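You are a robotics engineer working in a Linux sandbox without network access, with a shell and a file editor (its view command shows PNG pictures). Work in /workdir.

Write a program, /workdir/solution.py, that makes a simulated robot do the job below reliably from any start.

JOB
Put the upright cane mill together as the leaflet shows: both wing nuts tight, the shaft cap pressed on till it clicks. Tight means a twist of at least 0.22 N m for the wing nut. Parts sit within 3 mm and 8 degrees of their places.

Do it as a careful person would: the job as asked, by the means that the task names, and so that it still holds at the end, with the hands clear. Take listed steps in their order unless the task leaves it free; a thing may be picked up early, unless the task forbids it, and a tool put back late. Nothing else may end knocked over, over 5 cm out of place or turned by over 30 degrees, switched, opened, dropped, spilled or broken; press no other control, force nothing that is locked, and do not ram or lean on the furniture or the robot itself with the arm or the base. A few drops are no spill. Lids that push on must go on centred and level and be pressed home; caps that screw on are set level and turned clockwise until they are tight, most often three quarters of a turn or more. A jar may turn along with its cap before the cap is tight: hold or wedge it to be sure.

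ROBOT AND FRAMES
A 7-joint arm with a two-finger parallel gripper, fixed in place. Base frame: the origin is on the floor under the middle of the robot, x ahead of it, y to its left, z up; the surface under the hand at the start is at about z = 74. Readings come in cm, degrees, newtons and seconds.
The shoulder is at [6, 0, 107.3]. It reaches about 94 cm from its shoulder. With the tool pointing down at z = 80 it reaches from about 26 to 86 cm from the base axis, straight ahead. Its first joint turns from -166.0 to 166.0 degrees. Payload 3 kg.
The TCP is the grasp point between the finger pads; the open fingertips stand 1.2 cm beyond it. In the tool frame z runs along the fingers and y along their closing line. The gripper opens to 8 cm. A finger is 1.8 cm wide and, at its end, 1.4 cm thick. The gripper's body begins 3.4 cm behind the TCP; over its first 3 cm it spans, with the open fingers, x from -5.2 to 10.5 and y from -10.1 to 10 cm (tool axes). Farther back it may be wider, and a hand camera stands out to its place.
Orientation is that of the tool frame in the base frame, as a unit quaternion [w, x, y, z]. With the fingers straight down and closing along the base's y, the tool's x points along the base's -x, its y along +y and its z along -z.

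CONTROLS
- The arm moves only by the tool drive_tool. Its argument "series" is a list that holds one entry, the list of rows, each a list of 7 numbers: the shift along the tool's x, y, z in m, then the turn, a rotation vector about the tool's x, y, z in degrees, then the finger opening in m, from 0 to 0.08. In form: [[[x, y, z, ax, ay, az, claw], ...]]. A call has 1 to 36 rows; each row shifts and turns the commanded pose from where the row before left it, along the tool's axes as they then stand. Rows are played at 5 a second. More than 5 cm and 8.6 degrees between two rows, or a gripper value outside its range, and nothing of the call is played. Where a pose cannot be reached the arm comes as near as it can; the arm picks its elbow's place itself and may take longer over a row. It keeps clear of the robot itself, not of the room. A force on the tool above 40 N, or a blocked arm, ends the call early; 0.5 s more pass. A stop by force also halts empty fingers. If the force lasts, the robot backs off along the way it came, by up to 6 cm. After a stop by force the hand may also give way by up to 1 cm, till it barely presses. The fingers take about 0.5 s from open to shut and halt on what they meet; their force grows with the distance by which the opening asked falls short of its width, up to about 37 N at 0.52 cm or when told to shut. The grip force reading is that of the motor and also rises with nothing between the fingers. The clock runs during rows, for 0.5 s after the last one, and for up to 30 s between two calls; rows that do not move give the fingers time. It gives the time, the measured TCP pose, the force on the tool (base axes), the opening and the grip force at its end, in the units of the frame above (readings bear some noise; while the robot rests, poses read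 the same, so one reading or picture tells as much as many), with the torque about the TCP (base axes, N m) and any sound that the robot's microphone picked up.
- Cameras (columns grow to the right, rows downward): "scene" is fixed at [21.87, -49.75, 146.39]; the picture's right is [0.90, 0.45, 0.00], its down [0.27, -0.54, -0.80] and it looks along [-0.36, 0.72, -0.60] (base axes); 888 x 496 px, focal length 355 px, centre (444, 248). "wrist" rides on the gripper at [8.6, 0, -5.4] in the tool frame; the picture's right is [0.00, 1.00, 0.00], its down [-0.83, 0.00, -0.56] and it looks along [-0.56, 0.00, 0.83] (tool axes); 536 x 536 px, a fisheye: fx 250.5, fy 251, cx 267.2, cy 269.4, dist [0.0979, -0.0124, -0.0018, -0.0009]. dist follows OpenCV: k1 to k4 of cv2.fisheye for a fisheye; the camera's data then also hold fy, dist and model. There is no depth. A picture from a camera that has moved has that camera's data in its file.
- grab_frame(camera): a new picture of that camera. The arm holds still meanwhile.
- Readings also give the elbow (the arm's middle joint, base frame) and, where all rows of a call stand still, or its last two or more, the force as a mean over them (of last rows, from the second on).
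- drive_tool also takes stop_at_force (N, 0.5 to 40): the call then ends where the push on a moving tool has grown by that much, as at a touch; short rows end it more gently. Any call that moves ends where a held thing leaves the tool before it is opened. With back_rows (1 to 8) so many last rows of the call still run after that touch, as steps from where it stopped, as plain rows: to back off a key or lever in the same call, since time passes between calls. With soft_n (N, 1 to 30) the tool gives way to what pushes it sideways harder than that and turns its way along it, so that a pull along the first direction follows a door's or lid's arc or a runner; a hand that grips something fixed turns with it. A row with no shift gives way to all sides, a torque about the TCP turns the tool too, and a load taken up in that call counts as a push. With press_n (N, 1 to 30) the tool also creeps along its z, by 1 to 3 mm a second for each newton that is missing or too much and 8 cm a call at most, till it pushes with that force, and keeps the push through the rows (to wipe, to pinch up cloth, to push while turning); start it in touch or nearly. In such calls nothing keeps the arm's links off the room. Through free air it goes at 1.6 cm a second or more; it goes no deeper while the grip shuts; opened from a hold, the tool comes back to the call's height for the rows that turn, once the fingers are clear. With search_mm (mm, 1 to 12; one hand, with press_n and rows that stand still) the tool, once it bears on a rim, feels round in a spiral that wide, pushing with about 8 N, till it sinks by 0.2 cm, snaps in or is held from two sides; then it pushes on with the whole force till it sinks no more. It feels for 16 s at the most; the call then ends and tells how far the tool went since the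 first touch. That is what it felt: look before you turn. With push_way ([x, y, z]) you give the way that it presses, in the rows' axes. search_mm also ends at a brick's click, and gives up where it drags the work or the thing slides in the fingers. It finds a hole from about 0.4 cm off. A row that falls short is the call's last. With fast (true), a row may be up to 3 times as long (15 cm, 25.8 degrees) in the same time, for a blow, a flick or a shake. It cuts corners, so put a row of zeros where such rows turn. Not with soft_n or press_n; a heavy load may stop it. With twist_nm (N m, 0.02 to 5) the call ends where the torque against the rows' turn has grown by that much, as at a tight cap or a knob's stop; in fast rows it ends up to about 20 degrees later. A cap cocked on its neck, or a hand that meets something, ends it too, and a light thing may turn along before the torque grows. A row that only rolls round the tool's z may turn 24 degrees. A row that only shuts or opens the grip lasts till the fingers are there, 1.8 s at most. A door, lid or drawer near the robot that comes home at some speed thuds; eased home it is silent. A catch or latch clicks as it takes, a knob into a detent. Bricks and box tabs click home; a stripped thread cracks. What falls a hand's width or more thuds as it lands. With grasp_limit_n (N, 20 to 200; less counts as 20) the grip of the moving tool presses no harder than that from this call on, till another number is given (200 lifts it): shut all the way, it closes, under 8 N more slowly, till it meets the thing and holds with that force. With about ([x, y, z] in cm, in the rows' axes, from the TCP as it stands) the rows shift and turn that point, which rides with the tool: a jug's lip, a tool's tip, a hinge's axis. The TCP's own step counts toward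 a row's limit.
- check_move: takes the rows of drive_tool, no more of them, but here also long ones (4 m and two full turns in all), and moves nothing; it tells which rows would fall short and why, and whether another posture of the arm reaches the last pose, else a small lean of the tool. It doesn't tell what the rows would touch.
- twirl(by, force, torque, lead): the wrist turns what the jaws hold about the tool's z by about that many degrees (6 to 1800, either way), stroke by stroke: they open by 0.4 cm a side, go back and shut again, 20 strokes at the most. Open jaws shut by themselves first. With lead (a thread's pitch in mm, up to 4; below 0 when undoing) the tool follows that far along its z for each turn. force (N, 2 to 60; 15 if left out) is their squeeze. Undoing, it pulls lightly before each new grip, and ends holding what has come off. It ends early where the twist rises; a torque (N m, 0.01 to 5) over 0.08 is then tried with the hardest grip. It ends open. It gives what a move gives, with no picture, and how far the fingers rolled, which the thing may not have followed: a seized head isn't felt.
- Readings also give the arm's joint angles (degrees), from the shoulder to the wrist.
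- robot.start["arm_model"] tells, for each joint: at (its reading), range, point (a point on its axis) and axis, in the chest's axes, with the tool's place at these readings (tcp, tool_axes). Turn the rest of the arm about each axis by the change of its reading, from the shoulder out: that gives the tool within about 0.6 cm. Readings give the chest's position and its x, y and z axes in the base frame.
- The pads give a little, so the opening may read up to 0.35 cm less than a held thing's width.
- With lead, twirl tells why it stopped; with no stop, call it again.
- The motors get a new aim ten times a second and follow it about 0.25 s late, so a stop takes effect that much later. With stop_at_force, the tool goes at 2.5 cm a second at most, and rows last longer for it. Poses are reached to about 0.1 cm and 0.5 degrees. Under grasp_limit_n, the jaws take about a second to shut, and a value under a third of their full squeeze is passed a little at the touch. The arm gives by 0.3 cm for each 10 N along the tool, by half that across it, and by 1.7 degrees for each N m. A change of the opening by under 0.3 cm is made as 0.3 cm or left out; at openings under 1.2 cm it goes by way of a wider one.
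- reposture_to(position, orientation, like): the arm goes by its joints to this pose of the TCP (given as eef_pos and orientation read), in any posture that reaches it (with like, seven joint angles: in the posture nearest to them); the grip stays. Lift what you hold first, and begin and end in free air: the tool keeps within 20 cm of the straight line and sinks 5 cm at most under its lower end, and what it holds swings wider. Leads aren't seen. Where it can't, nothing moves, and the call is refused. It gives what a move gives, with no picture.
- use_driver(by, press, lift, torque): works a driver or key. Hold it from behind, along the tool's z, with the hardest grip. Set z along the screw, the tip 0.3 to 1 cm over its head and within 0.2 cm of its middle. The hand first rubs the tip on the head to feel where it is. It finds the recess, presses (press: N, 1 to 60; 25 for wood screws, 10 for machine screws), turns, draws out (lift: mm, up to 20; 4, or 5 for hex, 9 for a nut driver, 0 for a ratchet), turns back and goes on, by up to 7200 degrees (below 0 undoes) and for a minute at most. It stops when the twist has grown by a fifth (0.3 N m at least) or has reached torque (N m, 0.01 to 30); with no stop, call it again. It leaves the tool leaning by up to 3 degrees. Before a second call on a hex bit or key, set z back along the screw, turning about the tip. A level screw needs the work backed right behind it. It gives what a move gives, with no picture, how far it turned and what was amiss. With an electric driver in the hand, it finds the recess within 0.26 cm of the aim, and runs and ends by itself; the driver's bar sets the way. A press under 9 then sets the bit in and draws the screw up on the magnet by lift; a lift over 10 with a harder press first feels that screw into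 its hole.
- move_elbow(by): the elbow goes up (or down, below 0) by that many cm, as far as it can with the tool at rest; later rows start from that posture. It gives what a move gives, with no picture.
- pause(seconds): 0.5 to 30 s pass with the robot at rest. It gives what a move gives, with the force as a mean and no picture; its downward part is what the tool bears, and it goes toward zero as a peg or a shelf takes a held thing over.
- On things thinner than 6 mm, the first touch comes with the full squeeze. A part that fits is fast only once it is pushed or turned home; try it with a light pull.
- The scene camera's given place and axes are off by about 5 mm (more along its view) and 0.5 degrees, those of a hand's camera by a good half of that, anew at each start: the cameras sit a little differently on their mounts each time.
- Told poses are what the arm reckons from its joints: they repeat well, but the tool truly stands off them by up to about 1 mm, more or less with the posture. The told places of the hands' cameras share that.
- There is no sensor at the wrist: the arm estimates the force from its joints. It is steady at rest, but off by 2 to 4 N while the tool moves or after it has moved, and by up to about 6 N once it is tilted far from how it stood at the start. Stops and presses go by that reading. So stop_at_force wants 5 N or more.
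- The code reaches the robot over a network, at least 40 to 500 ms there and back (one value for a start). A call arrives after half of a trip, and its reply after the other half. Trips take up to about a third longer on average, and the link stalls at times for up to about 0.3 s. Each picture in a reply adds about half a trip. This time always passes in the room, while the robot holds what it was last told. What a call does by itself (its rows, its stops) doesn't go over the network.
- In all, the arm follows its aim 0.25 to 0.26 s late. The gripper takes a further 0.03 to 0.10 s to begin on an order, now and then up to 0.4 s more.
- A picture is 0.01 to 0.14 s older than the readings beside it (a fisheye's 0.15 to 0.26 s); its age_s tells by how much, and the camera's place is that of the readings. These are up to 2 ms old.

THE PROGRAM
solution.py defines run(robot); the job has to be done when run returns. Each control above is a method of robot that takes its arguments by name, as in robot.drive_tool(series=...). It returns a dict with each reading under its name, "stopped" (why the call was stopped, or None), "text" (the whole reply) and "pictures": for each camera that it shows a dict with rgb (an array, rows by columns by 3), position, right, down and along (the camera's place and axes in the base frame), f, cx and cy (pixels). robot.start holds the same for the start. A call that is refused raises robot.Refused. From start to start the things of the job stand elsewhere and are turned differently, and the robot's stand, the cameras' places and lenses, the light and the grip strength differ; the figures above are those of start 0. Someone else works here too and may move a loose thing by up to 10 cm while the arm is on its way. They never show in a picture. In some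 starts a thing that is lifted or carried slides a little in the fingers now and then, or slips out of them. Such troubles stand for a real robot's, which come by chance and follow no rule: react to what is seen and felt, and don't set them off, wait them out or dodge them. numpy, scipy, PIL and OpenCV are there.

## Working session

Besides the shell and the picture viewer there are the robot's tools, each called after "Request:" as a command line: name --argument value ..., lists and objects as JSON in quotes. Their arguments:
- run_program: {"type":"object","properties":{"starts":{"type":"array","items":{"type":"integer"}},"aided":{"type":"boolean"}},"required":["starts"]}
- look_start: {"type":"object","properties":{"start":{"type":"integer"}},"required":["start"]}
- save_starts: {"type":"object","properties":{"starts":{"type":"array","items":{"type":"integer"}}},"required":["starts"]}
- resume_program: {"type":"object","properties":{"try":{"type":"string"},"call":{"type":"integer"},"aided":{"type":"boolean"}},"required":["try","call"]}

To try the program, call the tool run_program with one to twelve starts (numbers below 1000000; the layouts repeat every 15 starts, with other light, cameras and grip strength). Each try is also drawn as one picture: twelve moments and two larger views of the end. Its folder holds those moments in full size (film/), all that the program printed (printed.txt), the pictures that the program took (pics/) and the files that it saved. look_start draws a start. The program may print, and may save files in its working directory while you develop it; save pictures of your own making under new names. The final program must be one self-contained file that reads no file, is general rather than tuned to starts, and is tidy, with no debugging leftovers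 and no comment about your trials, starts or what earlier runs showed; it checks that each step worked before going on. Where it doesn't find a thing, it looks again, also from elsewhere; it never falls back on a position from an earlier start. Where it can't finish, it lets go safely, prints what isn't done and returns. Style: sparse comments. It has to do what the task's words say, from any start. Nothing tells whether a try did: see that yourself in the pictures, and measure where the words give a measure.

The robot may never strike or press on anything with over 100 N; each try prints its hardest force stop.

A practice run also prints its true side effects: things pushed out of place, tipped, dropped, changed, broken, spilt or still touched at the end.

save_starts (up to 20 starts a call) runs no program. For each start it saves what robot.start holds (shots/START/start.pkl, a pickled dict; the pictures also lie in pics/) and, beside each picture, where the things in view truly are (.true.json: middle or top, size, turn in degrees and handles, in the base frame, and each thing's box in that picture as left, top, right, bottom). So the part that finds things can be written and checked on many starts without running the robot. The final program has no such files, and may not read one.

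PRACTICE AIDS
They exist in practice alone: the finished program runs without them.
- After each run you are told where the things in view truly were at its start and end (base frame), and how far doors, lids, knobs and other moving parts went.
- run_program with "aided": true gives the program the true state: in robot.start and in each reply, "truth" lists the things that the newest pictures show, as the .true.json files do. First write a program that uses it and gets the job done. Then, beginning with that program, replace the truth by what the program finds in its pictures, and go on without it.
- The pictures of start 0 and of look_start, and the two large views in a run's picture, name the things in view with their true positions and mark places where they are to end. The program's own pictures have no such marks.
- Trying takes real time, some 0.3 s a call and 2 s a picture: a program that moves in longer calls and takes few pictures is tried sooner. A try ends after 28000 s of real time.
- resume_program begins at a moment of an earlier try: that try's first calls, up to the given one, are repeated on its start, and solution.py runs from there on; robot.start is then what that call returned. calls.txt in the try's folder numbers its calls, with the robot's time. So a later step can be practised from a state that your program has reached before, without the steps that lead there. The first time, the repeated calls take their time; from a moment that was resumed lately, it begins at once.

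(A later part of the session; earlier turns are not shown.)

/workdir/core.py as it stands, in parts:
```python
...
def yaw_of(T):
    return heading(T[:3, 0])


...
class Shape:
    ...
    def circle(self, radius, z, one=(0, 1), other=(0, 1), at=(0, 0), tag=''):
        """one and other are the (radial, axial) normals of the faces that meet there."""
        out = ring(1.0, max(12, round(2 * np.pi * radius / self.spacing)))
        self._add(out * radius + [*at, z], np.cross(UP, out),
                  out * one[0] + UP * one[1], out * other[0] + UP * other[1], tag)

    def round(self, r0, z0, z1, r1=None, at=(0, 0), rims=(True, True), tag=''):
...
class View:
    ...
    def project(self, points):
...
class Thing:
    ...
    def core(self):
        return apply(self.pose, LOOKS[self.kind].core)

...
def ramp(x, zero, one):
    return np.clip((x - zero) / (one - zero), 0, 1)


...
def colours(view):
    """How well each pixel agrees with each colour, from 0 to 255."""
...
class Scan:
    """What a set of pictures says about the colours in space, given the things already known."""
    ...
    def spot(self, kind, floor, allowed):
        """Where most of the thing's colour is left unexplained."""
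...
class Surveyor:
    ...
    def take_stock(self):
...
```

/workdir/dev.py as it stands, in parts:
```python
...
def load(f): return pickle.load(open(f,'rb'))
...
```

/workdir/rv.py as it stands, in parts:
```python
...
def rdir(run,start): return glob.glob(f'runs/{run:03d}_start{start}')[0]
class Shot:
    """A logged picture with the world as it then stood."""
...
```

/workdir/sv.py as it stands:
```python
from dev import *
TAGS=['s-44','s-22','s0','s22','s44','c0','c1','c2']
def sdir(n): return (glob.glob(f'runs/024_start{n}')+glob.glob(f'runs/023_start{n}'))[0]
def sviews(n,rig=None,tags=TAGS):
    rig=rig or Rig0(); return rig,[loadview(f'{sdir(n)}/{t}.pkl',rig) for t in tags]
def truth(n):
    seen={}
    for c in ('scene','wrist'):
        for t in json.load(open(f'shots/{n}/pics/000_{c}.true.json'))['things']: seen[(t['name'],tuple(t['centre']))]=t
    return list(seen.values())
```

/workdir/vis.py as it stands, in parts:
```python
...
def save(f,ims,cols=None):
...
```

```bash
cd /workdir; cat src/d_find.py; cat rv.py e24.py
```

```text
# ---------------------------------------------------------------- finding the things

def rests(*tilts):
    return tuple((rest if isinstance(rest, tuple) else (rest, 0),) for rest in tilts)


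# A rest is a tilt about x and a roll about y. Rests come in groups that are tried together, the usual one first.
Look = collections.namedtuple('Look', 'colours core size rests period')
ROLLER_RESTS = rests(0, 90) + tuple(tuple((tilt, 0) for tilt in range(low, low + 20, 4)) for low in (6, 26, 46, 66))
LOOKS = {'frame': Look(('green',), (0, 0, 3), 6.0, rests(0), 360),
         'leaflet': Look(('steel', 'green', 'black', 'bronze', 'red'), (0, 9, 5), 7.0, rests(0), 360),
         'rack': Look(('bronze', 'black'), (0, 0, 2.6), 6.0, rests(0), 360),
         'crank': Look(('red', 'bronze'), (6.5, 0, 2.9), 3.5, rests(0), 360),
         'plate': Look(('green',), (0, 0, 0.7), 6.0, rests(0), 180),
         'gear': Look(('black', 'steel'), (0, 0, 1.1), 1.5, rests(0, 180, 90), 180),
         'bush': Look(('bronze', 'black', 'red'), (0, 0, 1.4), 0.9, rests(0, 180, 90, 70), 0),
         'cap': Look(('black', 'steel'), (0, 0, 1.0), 0.7, rests(0, 180, 90), 0),
         'long': Look(('steel', 'black'), (0, 0, 5), 1.6, ROLLER_RESTS, 60),
         'short': Look(('steel', 'black'), (0, 0, 5), 1.6, ROLLER_RESTS, 60),
         'nut': Look(('steel',), (0, 0, 1.2), 0.9, rests(117, 0, (97.6, 13.1), (97.6, -13.1)), 180)}
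ROLLERS, FIXTURES = ('long', 'short'), ('frame', 'leaflet', 'rack')
BITS = {'green': 1, 'bronze': 2, 'red': 4, 'black': 8, 'steel': 16, 'table': 32, 'any': 64}
CELL = 0.4


class Thing:
    def __init__(self, kind, pose, score=0.0, share=0.0):
        self.kind, self.shape, self.pose, self.score, self.share = kind, SHAPES[kind], pose, score, share
        self.seated, self.tight, self.failures = False, False, []

    @property
    def core(self):
        return apply(self.pose, LOOKS[self.kind].core)

    @property
    def level(self):
        """Whether it rests squarely on one of its sides."""
        usual = (117, 97.4, 0) if self.kind == 'nut' else (0,) if self.kind in ROLLERS else (0, 180)
        return any(abs(tilt_of(self.pose) - tilt) < 0.5 for tilt in usual)

    @property
    def lying(self):
        return self.kind != 'nut' and tilt_of(self.pose) > 40

    @property
    def sure(self):
        usual = abs(tilt_of(self.pose) - LOOKS[self.kind].rests[0][0][0]) < 3
        return usual and self.score > (1.35 if LOOKS[self.kind].colours[0] == 'steel' and self.kind != 'leaflet' else 1.05)


def ramp(x, zero, one):
    return np.clip((x - zero) / (one - zero), 0, 1)


def tones(view):
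    """Redness, blueness and brightness on a log scale."""
    red, green, blue = np.log(cv2.GaussianBlur(view.rgb.astype(np.float32), (0, 0), 0.8) + 6).transpose(2, 0, 1)
    return np.dstack([red - green, blue - green, (red + green + blue) / 3])


def table_tone(views):
    """The commonest bright colour under the camera."""
    disc = np.vstack([ring(r, 8 * r) for r in range(2, 30)])
    found = []
    for view in views:
        points = disc + [*view.eye[:2], TABLE]
        found.append(view.sample(view.project(points[view.sees(points)]), tones(view)))
    found = np.vstack(found)
    found = found[found[:, 2] > np.percentile(found[:, 2], 40), :2]
    counts, reds, blues = np.histogram2d(*found.T, 100, [(-0.5, 0.5), (-0.7, 0.3)])
    i, j = np.unravel_index(ndimage.gaussian_filter(counts, 1.5).argmax(), counts.shape)
    return np.median(found[np.linalg.norm(found - [reds[i], blues[j]], axis=1) < 0.06], 0)


def colours(view):
    """How well each pixel agrees with each colour, from 0 to 255."""
    if view.colours is None:
        red, blue, light = (tones(view) - [*view.rig.tone, 0]).astype(np.float32).transpose(2, 0, 1)
        plain = light[(np.abs(red) < 0.06) & (np.abs(blue) < 0.06) & (light > 4.2)]
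        light = light - (np.median(plain) if len(plain) else 5.0)
        cool = blue - 0.15 * np.maximum(light, -1)
        found = {'green': ramp(red, -0.15, -0.3) * ramp(blue, 0.2, 0.1),
                 'bronze': ramp(blue - 0.1 * light, -0.1, -0.25) * ramp(red, -0.05, 0.05),
                 'red': ramp(red + 0.5 * blue, 0.4, 0.65),
                 'black': ramp(light, -0.7, -1.1) * ramp(blue, -0.1, 0.03) * ramp(np.abs(red), 0.35, 0.2),
                 'steel': ramp(cool, 0.03, 0.09) * ramp(np.abs(red + 0.03), 0.25, 0.15) * ramp(light, -1.6, -1.1),
                 'table': ramp(np.abs(cool), 0.09, 0.05) * ramp(np.abs(red), 0.13, 0.08) * ramp(light, -1, -0.7)}
        view.colours = {name: np.round(255 * shown).astype(np.uint8) for name, shown in found.items()}
    return view.colours


def silhouette(view, shape, T):
    mask = np.zeros(view.rgb.shape[:2], np.uint8)
    faces = np.vstack([solid.faces for solid in shape.solids])
    t = np.arange(4)[:, None] / 4
    rims = (faces[:, :, None] * (1 - t) + np.roll(faces, -1, 1)[:, :, None] * t).reshape(len(faces), -1, 3)
    for rim in np.round(view.project(apply(T, rims))).astype(np.int32):
        cv2.fillPoly(mask, [rim], 1)
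    return mask


def grown(mask, pixels):
    kernel = cv2.getStructuringElement(cv2.MORPH_ELLIPSE, (2 * abs(pixels) + 1,) * 2)
    return (cv2.dilate if pixels > 0 else cv2.erode)(mask.astype(np.uint8), kernel) > 0


@functools.lru_cache(None)
def resting(kind, tilt, roll=0):
    """The pose on the floor z = 0 with the thing's core over the origin."""
    T = ry(roll) @ rx(tilt) @ shift(-np.array(LOOKS[kind].core))
    return raised(T, -apply(T, SHAPES[kind].corners)[:, 2].min())


@functools.lru_cache(None)
def probes(kind):
    """Points of a thing that show its colour, and points beside it that do not."""
    shape, inside, beside = SHAPES[kind], SHAPES[kind].points, np.zeros((0, 3))
    if kind == 'leaflet':
        card = np.array([(x, y, 0) for x in range(-24, 25, 4) for y in (-2, 1, 4, 8, 14)])
        points, on = np.maximum(apply(rx(62), card), [-99, -99, 0]), (np.abs(card[:, 0]) < 21) & (card[:, 1] > 0)
        return points[on], points[~on]
    if kind in ('frame', 'rack', 'plate'):
        level = np.mgrid[-15:15.1:1.5, -12:12.1:1.5, 0:1].reshape(3, -1).T + UP * 0.8 * LOOKS[kind].core[2]
        distance = shape.distance(level)
        return level[(distance < 0) & (shape.distance(level * [1.3, 1.3, 1]) > -0.1)], level[(distance > 0.6) & (distance < 2.6)]
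    if kind in ('long', 'short'):
        axis = np.arange(0.5, 17, 0.6)[:, None] * UP
        drum = np.vstack([ring(2.0, 8, z) for z in (2.4, 5, 7.5)])
        return np.vstack([drum, axis[shape.distance(axis) < 0]]), axis[shape.distance(axis) > 0.5]
    if kind == 'crank':
        inside = inside[(inside[:, 2] < 3.4) & (inside[:, 0] < 13)]
    inside = inside[np.random.default_rng(0).permutation(len(inside))[:60]]
    return inside + 0.12 * unit(LOOKS[kind].core - inside), beside


def best_views(views, point, blockers=(), count=4):
    """The nearest pictures that show a point."""
    ranked = sorted(views, key=lambda view: np.linalg.norm(view.eye - point)
                    + 100 * (not view.sees(point[None])[0]) + 15 * (not view.sees(point[None], blockers)[0]))
    return ranked[:count]


def longness(T, views, blockers):
    """Over 0 where a roller's shaft goes on past the tip of a short one."""
    return (edge_share(SHAPES['long'], T, views, blockers, ('tip wall', 'tipend', 'drive side'))
            - edge_share(SHAPES['short'], T, views, blockers, ('tipend',)))


def refit(thing, views, blockers, doubt=0.25):
    """Fits a thing anew to close pictures, its turn too; doubt is how far off it may be. Gives the edges' share."""
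    kind, shape, T, core = thing.kind, thing.shape, thing.pose, LOOKS[thing.kind].core
    turning = 0 if thing.level and not LOOKS[kind].period else 12 if LOOKS[kind].size < 2 else 1.5
    lean = 0 if thing.level else 1
    T = align(shape, T, views, (doubt, doubt, 0.1 * lean, 10 * doubt * lean, 10 * doubt * lean, turning), blockers, pivot=core)
    freedom = (1, 1, 0.2 * lean, 0.3 * lean, 0.3 * lean, turning / 12)
    T, share = fit(shape, T, views, freedom, (3, 2, 1.5), blockers, pivot=core)
    if kind == 'gear' or kind in ROLLERS:
        turns = np.arange(7) * 360 / TEETH if kind == 'gear' else np.arange(-30, 30, 5)
        T = T @ rz(max(turns, key=lambda turn: edge_share(shape, T @ rz(turn), views, blockers, ('hex', 'drive'))))
    thing.pose = T
    return share


class Scan:
    """What a set of pictures says about the colours in space, given the things already known."""

    def __init__(self, views, cells, allowed):
        """cells is a grid of points on the table; things are looked for over the allowed ones."""
        self.views, self.cells, self.allowed, self.trust = views, cells, allowed, {}
        for view in views:
            pixels = np.mgrid[1.5:view.rgb.shape[0]:4, 1.5:view.rgb.shape[1]:4][::-1].transpose(1, 2, 0)
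            seen = view.sees((view.eye + 60 * view.rays(pixels)).reshape(-1, 3)).reshape(pixels.shape[:2])
            nearness = np.clip(38 / np.linalg.norm(view.on_level(pixels, TABLE) - view.eye, axis=-1), 0.6, 1.7) ** 2
            self.trust[view] = (grown(seen, -2) * nearness).astype(np.float32)
        self.known, self.marks = [], {view: np.zeros(view.rgb.shape[:2], np.uint8) for view in views}
        self.colour, self.layers = None, {}

    def add(self, kind, T):
        """Marks the pixels that a thing explains: those of its own colours, and its blurred outline."""
        bits = sum(BITS[colour] for colour in LOOKS[kind].colours)
        self.known, self.marks, self.layers = self.known + [(SHAPES[kind], T)], dict(self.marks), {}
        for view in self.views:
            mask = silhouette(view, SHAPES[kind], T)
            outer, inner = grown(mask, 3), grown(mask, -2)
            self.marks[view] = self.marks[view] | outer * np.uint8(bits + BITS['any']) | (outer & ~inner) * np.uint8(BITS['steel'])

    def layer(self, view, colour):
        """The colour and its weight in one picture."""
        if colour != self.colour:
            self.colour, self.layers = colour, {}
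        if view not in self.layers:
            shown, marks = colours(view)[colour] / np.float32(255), self.marks[view]
            weight = cv2.resize(self.trust[view], marks.shape[::-1]) * (marks & BITS[colour] == 0)
            weight *= np.where(marks > 0, np.maximum(shown, 0.1), 1)
            self.layers[view] = (1e4 * np.dstack([shown * weight, weight])).astype(np.uint16)
        return self.layers[view]

    def evidence(self, colour, points, views):
        """From 1 where all pictures show the colour to 0 where none does."""
        total = sum(view.sample(view.project(points), self.layer(view, colour)) / np.float32(1e4) for view in views)
        return (total[..., 0] + 0.09) / (total[..., 1] + 0.3)

    def level(self, colour, height):
        return self.evidence(colour, (self.cells + UP * height).astype(np.float32), self.views)

    def table_outline(self):
        top = ndimage.binary_opening((self.level('table', 0) > 0.65) & self.allowed, iterations=3)
        labels, _ = ndimage.label(top)
        sizes = np.bincount(labels[top], minlength=2)
        return self.cells[sizes[labels] > 0.15 * sizes.max()]

    def spot(self, kind, floor, allowed):
        """Where most of the thing's colour is left unexplained."""
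        look = LOOKS[kind]
        heights = {round(apply(resting(kind, *rest), look.core)[2] / 1.3) * 1.3 for group in look.rests for rest in group}
        seen = allowed * np.max([ndimage.gaussian_filter(
            ramp(self.level(look.colours[0], floor + height), 0.35, 1) * self.allowed,
            look.size / CELL) for height in heights], 0)
        return self.cells.reshape(-1, 3)[seen.argmax()] + UP * floor if seen.max() > 0.02 else None

    def match(self, kind, poses, views):
        inside, beside = probes(kind)
        points = apply_all(poses, np.vstack([inside, beside]))
        if LOOKS[kind].size < 1.55:
            around = ring(np.hypot(*inside[:, :2].T).max() + 1.2, 16)
            points = np.hstack([points, (poses @ [*LOOKS[kind].core, 1])[:, None, :3] + around])
        seen = self.evidence(LOOKS[kind].colours[0], points, views)
        return (seen[:, :len(inside)].sum(1) - seen[:, len(inside):].sum(1)) / len(inside)

    def guess(self, kind, spot, group, yaws, views):
        """The pose near a spot that covers most of the thing's colour."""
        look, random, count = LOOKS[kind], np.random.default_rng(0), 240
        ways = np.array([resting(kind, *rest) for rest in group])
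        spread = np.array([0.6 * look.size, 0.6 * look.size, 25, len(ways) / 3])
        tries = np.c_[random.normal(0, spread[0], (count, 2)), random.uniform(*yaws, count), random.uniform(0, len(ways), count)]
        for shrink in (0.6, 0.35, 0.2, 0.1, 0):
            poses = np.tile(np.eye(4), (count, 1, 1))
            poses[:, :3, :3] = Rotation.from_rotvec(tries[:, 2:3] * UP, degrees=True).as_matrix()
            poses[:, :3, 3] = spot + np.c_[tries[:, :2], np.zeros(count)]
            poses = poses @ ways[np.clip(tries[:, 3].astype(int), 0, len(ways) - 1)]
            order = np.argsort(-self.match(kind, poses, views))
            tries = np.repeat(tries[order[:count // 20]], 20, 0) + random.normal(0, 1, (count, 4)) * spread * shrink
        return poses[order[0]]

    def overlap(self, kind, T):
        """How deep a thing would reach into the known ones."""
        points = apply(T, SHAPES[kind].points[::2])
        return max((-shape.distance(apply(inv(at), points)).min() for shape, at in self.known
                    if shape is not SHAPES['leaflet'] and gap(at, T) < 32), default=0.0)

    def explain(self, kind, spot):
        """The best way for this kind of thing to lie at the spot."""
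        look, best = LOOKS[kind], None
        views = best_views(self.views, spot + UP * 2, self.known, 5 if look.size < 3 else 7)
        for group in look.rests:
            for yaws in ((0, 90), (90, 180), (180, 270), (270, 360)) if look.size > 3 else ((0, 360),):
                T = self.guess(kind, spot, group, yaws, views)
                lean = 0.3 * (len(group) > 1)
                T, share = fit(SHAPES[kind], T, views, (1, 1, lean, lean, lean, 0.5),
                               (5, 3, 2) if look.size < 3 else (8, 5, 3, 2), self.known, pivot=look.core)
                score = self.match(kind, T[None], views)[0] + share + 0.08 * (group == look.rests[0])
                if kind in ROLLERS:
                    score += longness(T, views, self.known) * (0.4 if kind == 'long' else -0.4)
                if kind not in FIXTURES:
                    score -= ramp(self.overlap(kind, T), 0.4, 0.9)
                if best is None or score > best.score:
                    best = Thing(kind, T, score, share)
            if best.score > 1.45:
                break
        return best

    def on_axis(self, kind, place, rise):
        """The best way for this kind of thing to stand in a place or up to that far over it."""
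        look, found = LOOKS[kind], []
        views = best_views(self.views, apply(place, look.core), self.known)
        for height, turn in itertools.product(np.arange(0, rise + 0.5, 0.8), range(0, 180, 20) if kind == 'nut' else (0, 12)):
            T, share = fit(SHAPES[kind], raised(place, height) @ rz(turn), views, (0.2, 0.2, 0.5, 0, 0, 0.7), blockers=self.known)
            found.append(Thing(kind, T, self.match(kind, T[None], views)[0] + share + 0.08 * (height == 0), share))
        return max(found, key=lambda thing: thing.score)

    def search(self, kinds, floor=0.0):
        """The likeliest things of one kind, or rollers of both; some may be missing."""
        before, allowed, found = (self.known, self.marks), self.allowed.copy(), []
        for _ in range(len(kinds) + 3):
            spot = self.spot(kinds[0], floor, allowed)
            if spot is None or sum(max(thing.score for thing in ways.values()) > 1.35 for ways in found) == len(kinds):
                break
            ways = {kind: self.explain(kind, spot) for kind in set(kinds)}
            best = max(ways.values(), key=lambda thing: thing.score)
            allowed &= np.linalg.norm((self.cells - spot)[..., :2], axis=-1) > min(LOOKS[best.kind].size, 1.5) + 1
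            if best.score > 0.8:
                found.append(ways)
                self.add(best.kind, best.pose)
        (self.known, self.marks), self.layers = before, {}
        found = sorted(found, key=lambda ways: -max(thing.score for thing in ways.values()))[:len(kinds)]
        things = max(([ways[kind] for ways, kind in zip(found, order)] for order in set(itertools.permutations(kinds))),
                     key=lambda things: sum(thing.score for thing in things))
        for thing in things:
            self.add(thing.kind, thing.pose)
        return things
from sv import *
def rdir(run,start): return glob.glob(f'runs/{run:03d}_start{start}')[0]
class Shot:
    """A logged picture with the world as it then stood."""
    def __init__(s,d,n):
        s.p=p=load(f'{d}/v{n:03d}.pkl'); W=load(f'{d}/world.pkl') if glob.glob(f'{d}/world.pkl') else None
        s.rig=Rig0(); s.rig.mount,s.rig.told_mount=(W['mount'],W['told_mount']) if W else (p['mount'],p['told_mount'])
        s.view=View(p,s.rig,p['grip']); s.view.n=n
        s.kin=Kinematics(load('shots/0/start.pkl'))
        s.world=w=World(s.kin)
        if W: s.kin.__dict__.update(W['kin']); w.cells,w.on_table=W['cells'].astype(float),W['on_table']; s.tone=s.rig.tone=W['tone']
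        for k,T,sc,seated in p['things']:
            t=Thing(k,T,sc); t.seated=seated; w.things.append(t)
        s.held=p['held'] and w.things[p['held'][0]]; s.grip=p['held'] and p['held'][1]; s.joints=p['joints']
        if s.held: s.held.pose=s.view.tool@s.grip
    def job(s):
        j=Job.__new__(Job); j.world,j.kin,j.tone,j.held,j.grip=s.world,s.kin,s.tone,s.held or None,s.grip; j.note=print; return j
    def image(s,size=420,half=None,kinds=None,centre=None,g=.8):
        items=[(t.shape,t.pose) for t in s.world.things if kinds is None or t.kind in kinds]
        im=overlay(s.view,items,size,centre=((268,268) if half is None else (267,330)) if centre is None else centre,half=half or 268,g=g)
        cv2.putText(im,'v%d'%s.view.n,(4,16),0,.5,(255,255,0),1); return im
def sheet(d,ns,cols=3,**k): save('v/a.png',[Shot(d,n).image(**k) for n in ns],cols)
from replay import *
import sys
class R(Replay):
    def __init__(s,d,n):
        s.d=d; sh=Shot(d,n); s.world,s.kin,s.arm=sh.world,sh.kin,sh.rig; s.k=n; s.held=None; s.sh=sh
if __name__=='__main__':
    j=R(rdir(30,52),57); t=min(j.world.loose('short'),key=lambda t:gap(t.pose,j.world.frame)); j.find_again(t,np.array([57,8.8,99]))
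    print(apply(inv(j.world.frame),t.pose[:3,3]))
```

```bash
cd /workdir; cat replay.py; cat > e25.py <<'EOF'
from rv import *
import sys
d=rdir(31,68)
ims=[]
for n in (2,4,12,23):
    s=Shot(d,n); v=s.view
    c=colours(v)
    a=v.rgb.copy(); b=np.dstack([c['steel']]*3)
    for p in ((68.7,10,74.7),(79.2,-11.4,74.7)):
        x,y=v.project(np.array([p]))[0]
        for im in (a,b): cv2.circle(im,(int(x),int(y)),22,(255,0,0),1)
    ims+=[a,b]
print(s.tone)
save('v/a.png',[cv2.resize(i,(420,420)) for i in ims],4)
EOF
rm -f v/a.png; python3 e25.py
```

```text
from rv import *
import resource,time
class Replay(Job):
    """Replays the pictures of a logged try, in order."""
    def __init__(s,d):
        n=int(d.split('start')[1]); s.d=d; s.k=0; W=load(d+'/world.pkl'); s.W=W
        s.kin=Kinematics(load(f'shots/{n%15}/start.pkl')); s.kin.__dict__.update(W['kin']); s.world=World(s.kin); s.held=None
        s.arm=Rig0(); s.arm.told_mount=W['told_mount']; s.arm.mount=W['told_mount'].copy(); s.arm.average_mount=lambda:None
    def next(s):
        s.k+=1; p=load(f'{s.d}/v{s.k:03d}.pkl'); v=View(p,s.arm,p['grip']); v.n=s.k; return v
    def find_bearing(s): return s.W['bearing']
    def sweep(s): return [s.next() for _ in range(7)]
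    def inspect(s,point,count=2,lowest=15): return [s.next() for _ in range(count)]
    def note(s,t): print(t)
if __name__=='__main__':
    import sys,cProfile,pstats
    cv2.setNumThreads(1)
    j=Replay(rdir(*map(int,sys.argv[1:3]))); print('base MB',resource.getrusage(0).ru_maxrss//1024, 'cpu',time.process_time())
    pr=cProfile.Profile(); pr.runcall(j.take_stock)
    print('views',j.k,'MB',resource.getrusage(0).ru_maxrss//1024,'cpu',time.process_time())
    pstats.Stats(pr).sort_stats('cumtime').print_stats(22)
[ 0.025 -0.078]
```

View /workdir/v/a.png

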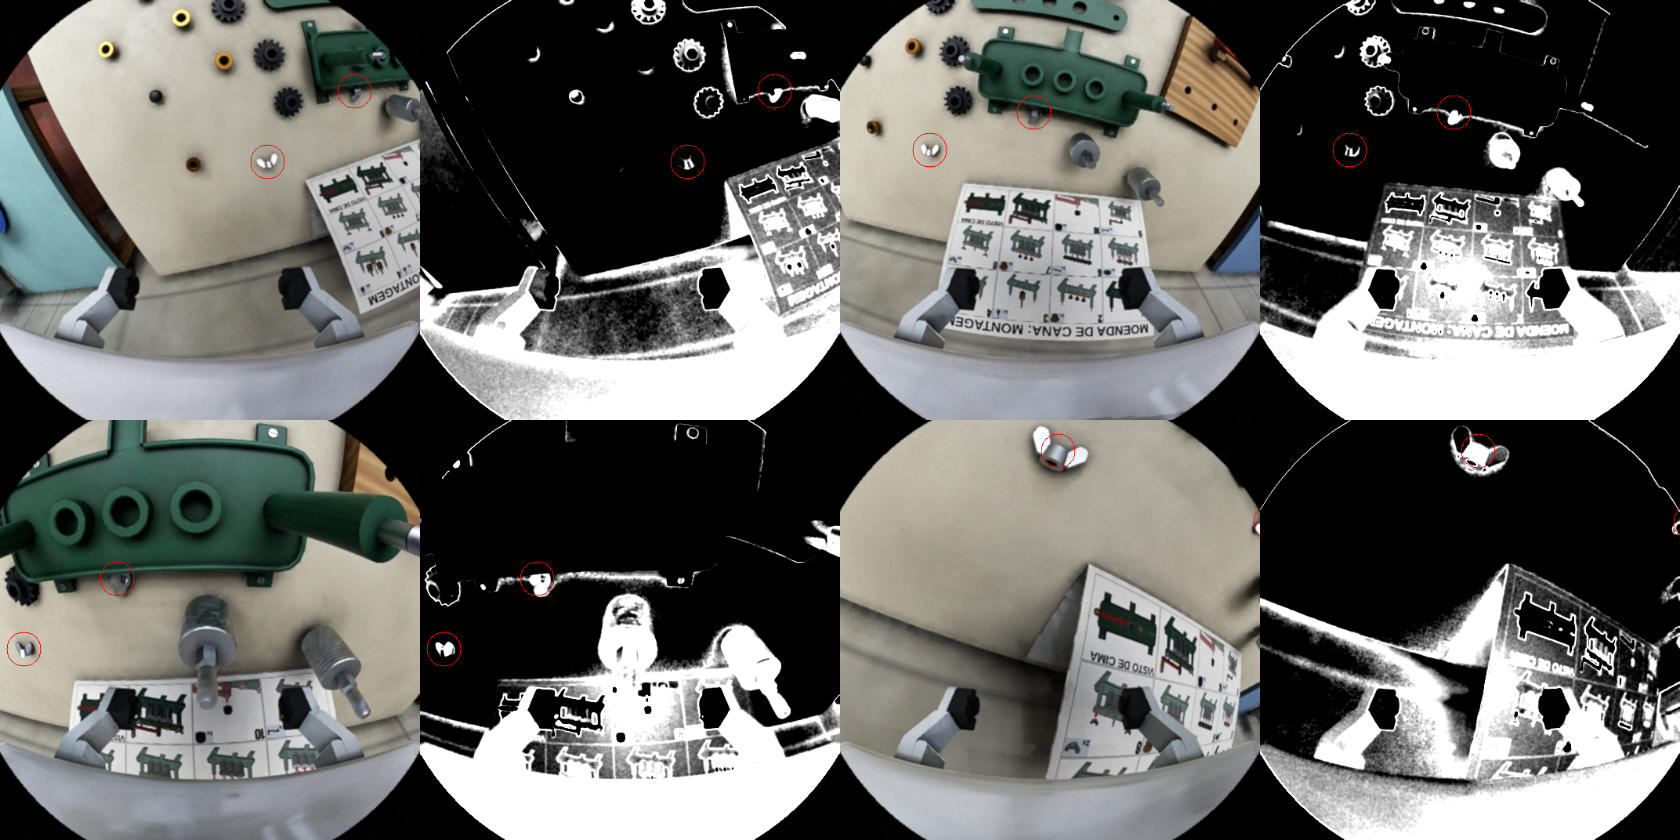

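```bash
cd /workdir; cat > e26.py <<'EOF'
from replay import *
import sys
cv2.setNumThreads(1)
class P(Replay):
    def make_sure(s,kinds,views,inspected):
        raise StopIteration
    def recalibrate(s,views): s.views=views
old=Scan.explain
def ex(s,kind,spot):
    b=old(s,kind,spot)
    if kind in ('leaflet','nut'): print(' ',kind,spot.round(1),'->',b.core.round(1),round(yaw_of(b.pose)),'%.2f %.2f'%(b.score,b.share))
    return b
Scan.explain=ex
for a in sys.argv[1:]:
    r,n=map(int,a.split(':')); print(a)
    j=P(rdir(r,n))
    try: j.take_stock()
    except StopIteration: pass
EOF
python3 e26.py 31:68 31:60 31:62 31:73; grep -h ' leaflet \[' runs/0[23]*/log.txt | awk '{print $NF}' | sort -n | tr '\n' ' '; grep -n -A14 'def leaflet' src/b_shapes.py; ls shots | wc -l
```

```text
31:68
  leaflet [80.9 31.3 74. ] -> [91.8 23.3 79. ] 165 0.70 0.21
  leaflet [78.3 31.6 74. ] -> [93.  23.6 79. ] -85 0.80 0.32
  leaflet [75.6 31.1 74. ] -> [68.7 27.6 79. ] 66 0.48 0.12
  leaflet [75.3 28.6 74. ] -> [71.8 31.5 79. ] 63 0.47 0.11
  nut [98.5 -1.  74. ] -> [99.3 -0.6 74.7] -22 0.95 0.20
  nut [43.2 18.  74. ] -> [42.6 18.4 74.7] -111 0.85 0.11
  nut [95.5 -2.4 74. ] -> [95.2 -2.4 74.7] -35 0.85 0.22
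  nut [69.2 10.2 74. ] -> [69.2 10.8 74.7] 116 1.03 0.33
  nut [80.5 32.9 74. ] -> [79.6 32.9 74.7] -133 0.77 0.13
31:60
  leaflet [64.3 65.1 74. ] -> [63.5 74.  79. ] -42 1.20 0.68
  leaflet [31.5 82.8 74. ] -> [51.  85.5 79. ] -13 0.41 0.16
  leaflet [29.  83.5 74. ] -> [39.9 82.4 79. ] -133 0.40 0.14
  leaflet [31.2 85.4 74. ] -> [43.6 86.  79. ] -134 0.42 0.15
  nut [59.1 17.8 74. ] -> [58.9 17.9 74.7] -137 1.47 0.59
  nut [46.4 64.  74. ] -> [46.6 64.7 74.7] -138 1.26 0.51
  nut [10.4 58.8 74. ] -> [10.6 58.5 74.7] -32 0.81 0.25
  nut [42.3 58.5 74. ] -> [42.4 59.5 74.7] 145 0.85 0.32
  nut [35.3 37.7 74. ] -> [35.1 37.9 74.7] -17 0.19 0.35
31:62
  leaflet [ 66.1 -61.3  74. ] -> [ 77.  -58.5  79. ] -140 1.24 0.60
  leaflet [ 81.6 -28.   74. ] -> [ 75.  -43.6  79. ] 106 0.60 0.22
  leaflet [ 84.1 -27.7  74. ] -> [ 75.6 -22.   79. ] 7 0.49 0.17
  leaflet [ 79.  -28.3  74. ] -> [ 75.  -43.5  79. ] 105 0.55 0.19
  nut [ 50.6 -69.9  74. ] -> [ 50.6 -70.1  74.7] -133 1.41 0.55
  nut [ 53.7 -59.1  74. ] -> [ 53.7 -59.1  74.7] -137 1.53 0.67
31:73
  leaflet [88.1 12.4 74. ] -> [90.3 19.1 79. ] -100 0.83 0.35
  leaflet [69.3 55.6 74. ] -> [64.2 61.2 79. ] 90 0.53 0.15
  leaflet [69.3 53.1 74. ] -> [64.2 61.3 79. ] 90 0.53 0.15
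  leaflet [69.4 58.1 74. ] -> [64.2 61.3 79. ] 90 0.53 0.15
  nut [72.8 16.8 74. ] -> [73.2 16.5 74.7] 88 1.22 0.35
  nut [ 40.6 -24.5  74. ] -> [ 40.7 -24.5  74.7] 82 1.50 0.58
  nut [77.8 13.  74. ] -> [78.3 13.8 74.7] -149 0.89 0.21
  nut [59.5 33.6 74. ] -> [60.2 33.  74.7] 20 0.79 0.16
  nut [62.  -3.4 74. ] -> [61.9 -3.7 74.7] -88 1.41 0.68
0.97 1.07 1.09 1.16 1.18 1.18 1.19 1.20 1.20 1.21 1.24 1.26 1.32 1.32 1.32 1.33 1.34 1.35 1.37 1.37 1.40 1.41 15
```

```bash
cd /workdir; cat src/c_vision.py
```

```text
# ---------------------------------------------------------------- pictures and model fitting

def camera_pose(picture):
    T = shift(picture['position'])
    axes = np.array([picture['right'], picture['down'], picture['along']], float).T
    T[:3, :3] = Rotation.from_matrix(axes).as_matrix()
    return T


class View:
    """One picture. A wrist picture follows rig.mount, the calibrated place of the camera on the tool."""

    def __init__(self, picture, rig=None, opening=8.0):
        self.picture, self.rgb = picture, np.ascontiguousarray(picture['rgb'])
        self.focal = self.fx, self.fy = float(picture['f']), float(picture.get('fy', picture['f']))
        self.centre = self.cx, self.cy = float(picture['cx']), float(picture['cy'])
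        self.dist = [float(k) for k in picture['dist']] if picture.get('model') == 'fisheye' else None
        self.told, self.rig, self.opening = camera_pose(picture), rig, opening
        lab = cv2.cvtColor(self.rgb.astype(np.float32) / 255, cv2.COLOR_RGB2Lab)
        lab[..., 0] = 20 * np.sqrt(lab[..., 0] + 4)
        self.lab, self.colours = cv2.GaussianBlur(lab, (0, 0), 0.6), None

    @property
    def tool(self):
        return self.told @ inv(self.rig.told_mount)

    @property
    def pose(self):
        return self.told if self.rig is None else self.tool @ self.rig.mount

    @property
    def eye(self):
        return self.pose[:3, 3]

    def _stretch(self, angle):
        k, square = self.dist, angle * angle
        return 1 + square * (k[0] + square * (k[1] + square * (k[2] + square * k[3])))

    def project(self, points):
        pose, points = self.pose, np.asarray(points)
        x, y, z = np.tensordot(pose[:3, :3].T.astype(points.dtype), points - pose[:3, 3].astype(points.dtype), (1, -1))
        if self.dist is None:
            scale = 1 / np.maximum(z, 1e-3)
        else:
            r = np.sqrt(x * x + y * y) + 1e-9
            angle = np.minimum(np.arctan2(r, z), 1.5)
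            scale = angle * self._stretch(angle) / r
        return np.stack([self.cx + self.fx * scale * x, self.cy + self.fy * scale * y], -1)

    def rays(self, pixels):
        xy = (np.asarray(pixels, float) - self.centre) / self.focal
        r = np.linalg.norm(xy, axis=-1, keepdims=True) + 1e-9
        angle = np.arctan(r)
        if self.dist is not None:
            for _ in range(8):
                angle = r / self._stretch(angle)
        return np.concatenate([xy / r * np.sin(angle), np.cos(angle)], -1) @ self.pose[:3, :3].T

    def on_level(self, pixels, z):
        rays = self.rays(pixels)
        return self.eye + rays * (z - self.eye[2]) / np.minimum(rays[..., 2:], -1e-3)

    def inside(self, pixels, margin=4):
        height, width = self.rgb.shape[:2]
        ok = ((pixels >= margin) & (pixels < np.array([width, height]) - 1 - margin)).all(-1)
        if self.dist is not None:
            ok &= np.linalg.norm((pixels - self.centre) / self.focal, axis=-1) < 1.17
        return ok

    def hand(self):
        if self.rig is None:
            return []
        return [(PALM, self.tool)] + [(FINGER, T) for T in finger_poses(self.tool, self.opening)]

    def sees(self, points, blockers=(), past_hand=False):
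        seen = self.inside(self.project(points))
        for shape, T in [*([] if past_hand else self.hand()), *blockers]:
            back = inv(T)
            seen[seen] = ~shape.hides(apply(back, points[seen]), apply(back, self.eye))
        return seen

    def grain(self):
        """The way that the colour changes, as a vector at twice its angle; its length is under 127."""
        dy, dx = np.gradient(self.lab, axis=(0, 1))
        parts = np.dstack([(dx * dx - dy * dy).sum(2), 2 * (dx * dy).sum(2), (dx * dx + dy * dy).sum(2)])
        return np.round(127 * parts[..., :2] / (parts[..., 2:] + 6)).astype(np.int8)

    def sample(self, pixels, image=None):
        flat = pixels.reshape(len(pixels), -1, 2).astype(np.float32)
        out = cv2.remap(self.lab if image is None else image, flat, None, cv2.INTER_LINEAR,
                        borderMode=cv2.BORDER_REPLICATE)
        return out.reshape(pixels.shape[:-1] + out.shape[2:])


def visible_edges(shape, T, view, blockers=(), only=None):
    points, tangents, tags = shape.contour(apply(inv(T), view.eye))
    points, tangents = apply(T, points), tangents @ T[:3, :3].T
    keep = view.sees(points, blockers, shape is PAD_MARKS) & (np.abs((unit(points - view.eye) * tangents).sum(1)) < 0.97)
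    if only:
        keep &= np.array([tag.startswith(only) for tag in tags], bool)
    return points[keep], tangents[keep], tags[keep]


def match_edges(view, points, tangents, reach):
    """For each edge point: its miss in pixels, the miss's gradient in space, and a weight."""
    pixels = view.project(points)
    jacobian = np.stack([(view.project(points + 0.01 * e) - pixels) / 0.01 for e in np.eye(3)], -1)
    along = unit((jacobian @ tangents[..., None])[..., 0])
    across = along[:, ::-1] * [1, -1]
    steps = np.arange(-reach - 1, reach + 1.01, 0.5)
    line = pixels[:, None] + steps[:, None] * across[:, None]
    colour = np.mean([view.sample(line + k * along[:, None]) for k in (-1, 0, 1)], 0)
    slope = np.linalg.norm(colour[:, 2:] - colour[:, :-2], axis=-1)
    inner, steps = slope[:, 1:-1], steps[2:-2]
    peaks = np.where((inner >= slope[:, :-2]) & (inner > slope[:, 2:]), inner, 0)
    best = (np.sqrt(peaks) * np.exp(-(steps / reach) ** 2)).argmax(1)
    rows = np.arange(len(points))
    left, top, right = (slope[rows, best + k] for k in range(3))
    miss = steps[best] + 0.25 * np.clip((left - right) / np.minimum(left - 2 * top + right, -1e-6), -1, 1)
    strength = peaks[rows, best]
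    return miss, (across[:, None] @ jacobian)[:, 0], strength ** 2 / (strength ** 2 + 25)


def edge_share(shape, T, views, blockers=(), only=None):
    """The share of the visible edges that the pictures show; near pictures count for more."""
    found, total = 0.0, 1e-9
    for view in views:
        points, tangents, _ = visible_edges(shape, T, view, blockers, only)
        if len(points):
            miss, _, weight = match_edges(view, points, tangents, 2)
            nearness = min(1.5, 25 / np.linalg.norm(view.eye - points.mean(0)))
            found, total = found + nearness * weight @ np.exp(-miss ** 2), total + nearness * len(points)
    return found / total


FLAT = (1, 1, 0, 0, 0, 1)
SLIDE = (1, 1, 0, 0, 0, 0)
FREE = (1, 1, 1, 1, 1, 1)


def fit(shape, T, views, freedom=FLAT, reaches=(5, 3, 2, 1.5), blockers=(), only=None, axes=None, pivot=(0, 0, 0)):
    """Moves a pose onto the edges in the pictures and tells what share of them it explains.

    freedom scales the expected shifts (0.5 cm) and turns (10 degrees) along the given axes.
    """
    axes = np.eye(3) if axes is None else axes[:3, :3]
    scale = np.array(freedom) * np.repeat([0.5, np.radians(10)], 3)
    total, share = np.zeros(6), 0.0
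    for reach in reaches:
        terms = []
        for view in views:
            points, tangents, _ = visible_edges(shape, T, view, blockers, only)
            if len(points):
                terms.append((points, *match_edges(view, points, tangents, reach)))
        if sum(len(term[0]) for term in terms) < 10:
            return T, 0.0
        points, miss, gradient, weight = (np.concatenate(column) for column in zip(*terms))
        centre = apply(T, pivot)
        A = np.hstack([gradient @ axes, np.cross(points - centre, gradient) @ axes]) * scale
        step = np.zeros(6)
        for _ in range(6):
            w = weight / (1 + ((miss - A @ step) / (0.3 * reach)) ** 2)
            step = np.linalg.solve((A.T * w) @ A + 4 * np.eye(6), (A.T * w) @ miss - 4 * total)
        total += step
        share = float(np.mean(weight * np.exp(-(miss - A @ step) ** 2)))
        step *= scale
        T = shift(axes @ step[:3]) @ spin(axes @ np.degrees(step[3:]), centre) @ T
    return T, share


def align(shape, T, views, spread, blockers=(), axes=None, pivot=(0, 0, 0), only=None):
    """Searches round a pose for the one whose edges run most like those in the pictures.

    spread holds the shifts (cm) and turns (degrees) to try along the given axes.
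    """
    axes, random, count = np.eye(3) if axes is None else axes[:3, :3], np.random.default_rng(0), 300
    centre, tries, score = apply(T, pivot), np.zeros((count, 6)), np.zeros(count)
    poses, spread = np.tile(T, (count, 1, 1)), np.array(spread, float)
    for blur, shrink in ((4, 1), (4, 0.6), (3, 0.4), (2, 0.3), (2, 0.2), (1, 0.12), (1, 0.06)):
        best, order = poses[score.argmax()], np.argsort(-score)
        tries = np.repeat(tries[order[:count // 15]], 15, 0)
        tries += random.normal(0, shrink, (count, 6)) * spread * (np.arange(count) % 15 > 0)[:, None]
        poses = np.tile(np.eye(4), (count, 1, 1))
        poses[:, :3, :3] = Rotation.from_rotvec(tries[:, 3:] @ axes.T, degrees=True).as_matrix()
        poses[:, :3, 3] = centre + tries[:, :3] @ axes.T - poses[:, :3, :3] @ centre
        poses, score, total = poses @ T, np.zeros(count), 1e-9
        for view in views:
            points, tangents, _ = visible_edges(shape, best, view, blockers, only)
            if len(points):
                stride = len(points) // 150 + 1
                ends = apply(inv(best), np.vstack([points[::stride], (points + 0.02 * tangents)[::stride]]))
                a, b = np.split(view.project(apply_all(poses, ends)), 2, 1)
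                x, y = np.moveaxis(unit(b - a), -1, 0)
                grain = view.sample(a, cv2.GaussianBlur(view.grain / np.float32(127), (0, 0), blur))
                score += stride * (grain[..., 0] * (y * y - x * x) - 2 * grain[..., 1] * x * y).sum(1)
                total += len(points)
        score = score / total - 0.004 * ((tries / np.maximum(spread, 1e-9)) ** 2).sum(1)
    return poses[score.argmax()]


def find_pads(rig, views):
    """Shifts the camera's mount so that the finger pads lie where the mean of the pictures shows them."""
    mean = View({**views[0].picture, 'rgb': np.mean([view.rgb for view in views], 0).astype(np.uint8)}, rig)
    tries = [fit(PAD_MARKS, mean.tool @ shift(offset), [mean], (1, 1, 1, 0, 0, 0), (3, 2, 1.5))
             for offset in cuboid(*[(-0.5, -0.25, 0, 0.25, 0.5)] * 3)]
    pads = max(tries, key=lambda found: found[1] - 0.1 * gap(found[0], mean.tool))[0]
    rig.mount = inv(pads) @ mean.tool @ rig.mount


def calibrate(rig, views, things, fingers=True, reaches=(8, 6, 4, 3, 2, 2, 1.5, 1.5)):
    """Fits the wrist camera's mount together with the poses of [shape, pose] things that stand level."""
    size = 6 + 4 * len(things)
    prior = np.diag([1 / 0.3 ** 2] * 3 + [1 / np.radians(0.4) ** 2] * 3 + [1, 1, 1e5, 10] * len(things))
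    total = np.zeros(size)
    for reach in reaches:
        blocks = []
        for view in views:
            tool = view.tool
            targets = [(k, shape, T) for k, (shape, T) in enumerate(things)]
            targets += [(None, PAD_MARKS, tool)] * (fingers and view.opening > 7.9)
            for k, shape, T in targets:
                others = [thing for i, thing in enumerate(things) if i != k]
                points, tangents, _ = visible_edges(shape, T, view, others)
                if not len(points):
                    continue
                miss, gradient, weight = match_edges(view, points, tangents, reach)
                A = np.zeros((len(points), size))
                A[:, :3] = -gradient @ tool[:3, :3]
                A[:, 3:6] = -np.cross(points - view.eye, gradient) @ tool[:3, :3]
                if k is not None:
                    A[:, 6 + 4 * k:9 + 4 * k] = gradient
                    A[:, 9 + 4 * k] = np.cross(points - T[:3, 3], gradient)[:, 2]
                blocks.append((A, miss, weight))
        A, miss, weight = (np.concatenate(column) for column in zip(*blocks))
        step = np.zeros(size)
        for _ in range(6):
            w = weight / (1 + ((miss - A @ step) / (0.3 * reach)) ** 2)
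            step = np.linalg.solve((A.T * w) @ A + prior, (A.T * w) @ miss - prior @ total)
        total += step
        rig.mount = shift(step[:3]) @ spin(np.degrees(step[3:6]), rig.mount[:3, 3]) @ rig.mount
        for thing, move in zip(things, step[6:].reshape(-1, 4)):
            thing[1] = shift(move[:3]) @ thing[1] @ rz(np.degrees(move[3]))
    return float(np.mean(weight * np.exp(-(miss - A @ step) ** 2)))
```

```bash
cd /workdir; cat cmp.py; grep -n -B1 -A12 "leaflet" src/b_shapes.py | head -60; ls -d runs/*/world.pkl | wc -l; ls -d runs/*/world.pkl | cut -d/ -f2 | tr '\n' ' '; python3 - <<'EOF'
import json,glob
for n in range(15):
    for f in glob.glob(f'shots/{n}/**/*.true.json',recursive=True):
        for t in json.load(open(f)) if isinstance(json.load(open(f)),list) else json.load(open(f)).get('things',[]):
            if 'leaflet' in str(t.get('name')): print(n,{k:v for k,v in t.items() if k not in('box','name')})
EOF
```

```text
from replay import *
import sys
j=Replay(rdir(*map(int,sys.argv[1:3]))); j.take_stock()
for t in j.world.things:
    o=min((x for x in j.W['things'] if x[0]==t.kind),key=lambda x:gap(x[1],t.pose)); print(t.kind,round(gap(o[1],t.pose),3),round(t.score,2),round(o[2],2),end=' | ')
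129-
130:def make_leaflet():
131-    s = Shape(0.8, 1.0)
132-    card = [(-21, 0), (21, 0), (21, 30), (-21, 30)]
133-    s.outline(card, 0, walls=False, T=rx(62), tag='card')
134-    s.body(np.vstack([apply(rx(62), np.c_[card, np.zeros(4)]), cuboid((-21, 21), (15,), (0,))]))
135-    return s
136-
137-
138-def make_finger():
139-    """The finger on the +y side, its pad's face at y = 0."""
140-    s = Shape()
141-    s.body(cuboid((-0.92, 0.92), (0, 1.5), (-0.62, 1.22)))
142-    s.body(np.vstack([cuboid((-0.92, 0.92), (0.75, 1.6), (-0.55,)), cuboid((-1.08, 1.08), (1.6, 2.7), (-2.5,))]))
--
179-          'plate': make_plate(), 'nut': make_nut(), 'cap': make_cap(), 'crank': make_crank(),
180:          'frame': FRAME, 'rack': make_rack(), 'leaflet': make_leaflet()}
181-
182-
183-def finger_poses(tool, opening):
184-    return [tool @ rz(turn) @ shift(0, opening / 2, 0) for turn in (0, 180)]
185-
34
025_start13 025_start3 026_start10 026_start14 026_start2 026_start7 026_start8 027_start15 027_start20 027_start24 027_start26 028_start24 029_start31 029_start32 029_start33 029_start35 029_start38 029_start43 030_start45 030_start47 030_start49 030_start52 030_start53 030_start55 030_start58 030_start59 031_start60 031_start62 031_start64 031_start67 031_start68 031_start70 031_start73 031_start74 
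```

```bash
cd /workdir; ls shots/0 shots/0/pics; head -c 700 shots/0/pics/*wrist*.true.json; echo; cat sv.py | head -50; sed -n 1,12p e10.py
```

```text
shots/0:
pics
start.pkl

shots/0/pics:
000_scene.json
000_scene.png
000_scene.true.json
000_wrist.json
000_wrist.png
000_wrist.true.json
{"time_s": 0.0, "things": [{"name": "bronze bush", "centre": [50.0, 19.4, 75.1], "size": [3.0, 3.0, 2.2], "yaw": 155.0, "tilt": 0, "foot_top_z": [74.0, 76.2], "box": [233, 219, 249, 237]}, {"name": "bronze bush", "centre": [54.4, 37.8, 75.1], "size": [3.0, 3.0, 2.2], "yaw": -163.0, "tilt": 0, "foot_top_z": [74.0, 76.2], "box": [331, 241, 347, 258]}, {"name": "bronze bush", "centre": [47.4, 36.8, 75.1], "size": [3.0, 3.0, 2.2], "yaw": 148.0, "tilt": 0, "foot_top_z": [74.0, 76.2], "box": [330, 206, 347, 225]}, {"name": "bronze bush", "centre": [63.4, 36.5, 75.1], "size": [3.0, 3.0, 2.2], "yaw": -157.0, "tilt": 0, "foot_top_z": [74.0, 76.2], "box": [318, 279, 333, 294]}, {"name": "bronze bush",
from dev import *
TAGS=['s-44','s-22','s0','s22','s44','c0','c1','c2']
def sdir(n): return (glob.glob(f'runs/024_start{n}')+glob.glob(f'runs/023_start{n}'))[0]
def sviews(n,rig=None,tags=TAGS):
    rig=rig or Rig0(); return rig,[loadview(f'{sdir(n)}/{t}.pkl',rig) for t in tags]
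def truth(n):
    seen={}
    for c in ('scene','wrist'):
        for t in json.load(open(f'shots/{n}/pics/000_{c}.true.json'))['things']: seen[(t['name'],tuple(t['centre']))]=t
    return list(seen.values())
from sv import *
import sys,time
def world(n):
    w=World(Kinematics(load(f'shots/{n}/start.pkl'))); found,mount,out=load(f'v/found{n}.pkl')
    w.things=[Thing(k,T) for k,T in found]
    az=heading(w.frame[:3,3]-[6,0,0]); xs,ys=np.arange(-75,75,CELL),np.arange(18,98,CELL)
    w.cells=apply(shift(6,0,74)@rz(az-90),np.stack(np.broadcast_arrays(xs[None],ys[:,None],0.),-1))
    w.on_table=Solid(np.vstack([out-UP*9,out+UP*9])).distance(w.cells)<0
    nuts=[t for t in truth(n) if 'nut' in t['name']]
    for t,u in zip(w.loose('nut'),nuts): t.pose=shift(*u['centre'][:2],74)@rz(u['yaw'])@resting('nut',117,0)
    for t in w.loose('cap'): t.pose=shift(*t.core[:2],74)
    if n in (3,13,14):
```

```bash
cd /workdir; cat > e25.py <<'EOF'
from rv import *
ims=[]
def printed(v):
    g=cv2.GaussianBlur(np.log(v.rgb.astype(np.float32).mean(2)+20),(0,0),1.0)
    fine=np.abs(g-cv2.GaussianBlur(g,(0,0),3))
    return ramp(cv2.GaussianBlur(ramp(fine,0.015,0.04).astype(np.float32),(0,0),6),0.1,0.3)
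for r,st,n in ((31,68,4),(31,68,3),(31,73,4),(31,60,4),(30,47,2),(30,58,6)):
    s=Shot(rdir(r,st),n); v=s.view
    ims+=[v.rgb.copy(),np.dstack([(255*printed(v)).astype(np.uint8)]*3)]
save('v/a.png',[cv2.resize(i,(300,300)) for i in ims],4)
EOF
rm -f v/a.png; python3 e25.py
```

```text
(no output)
```

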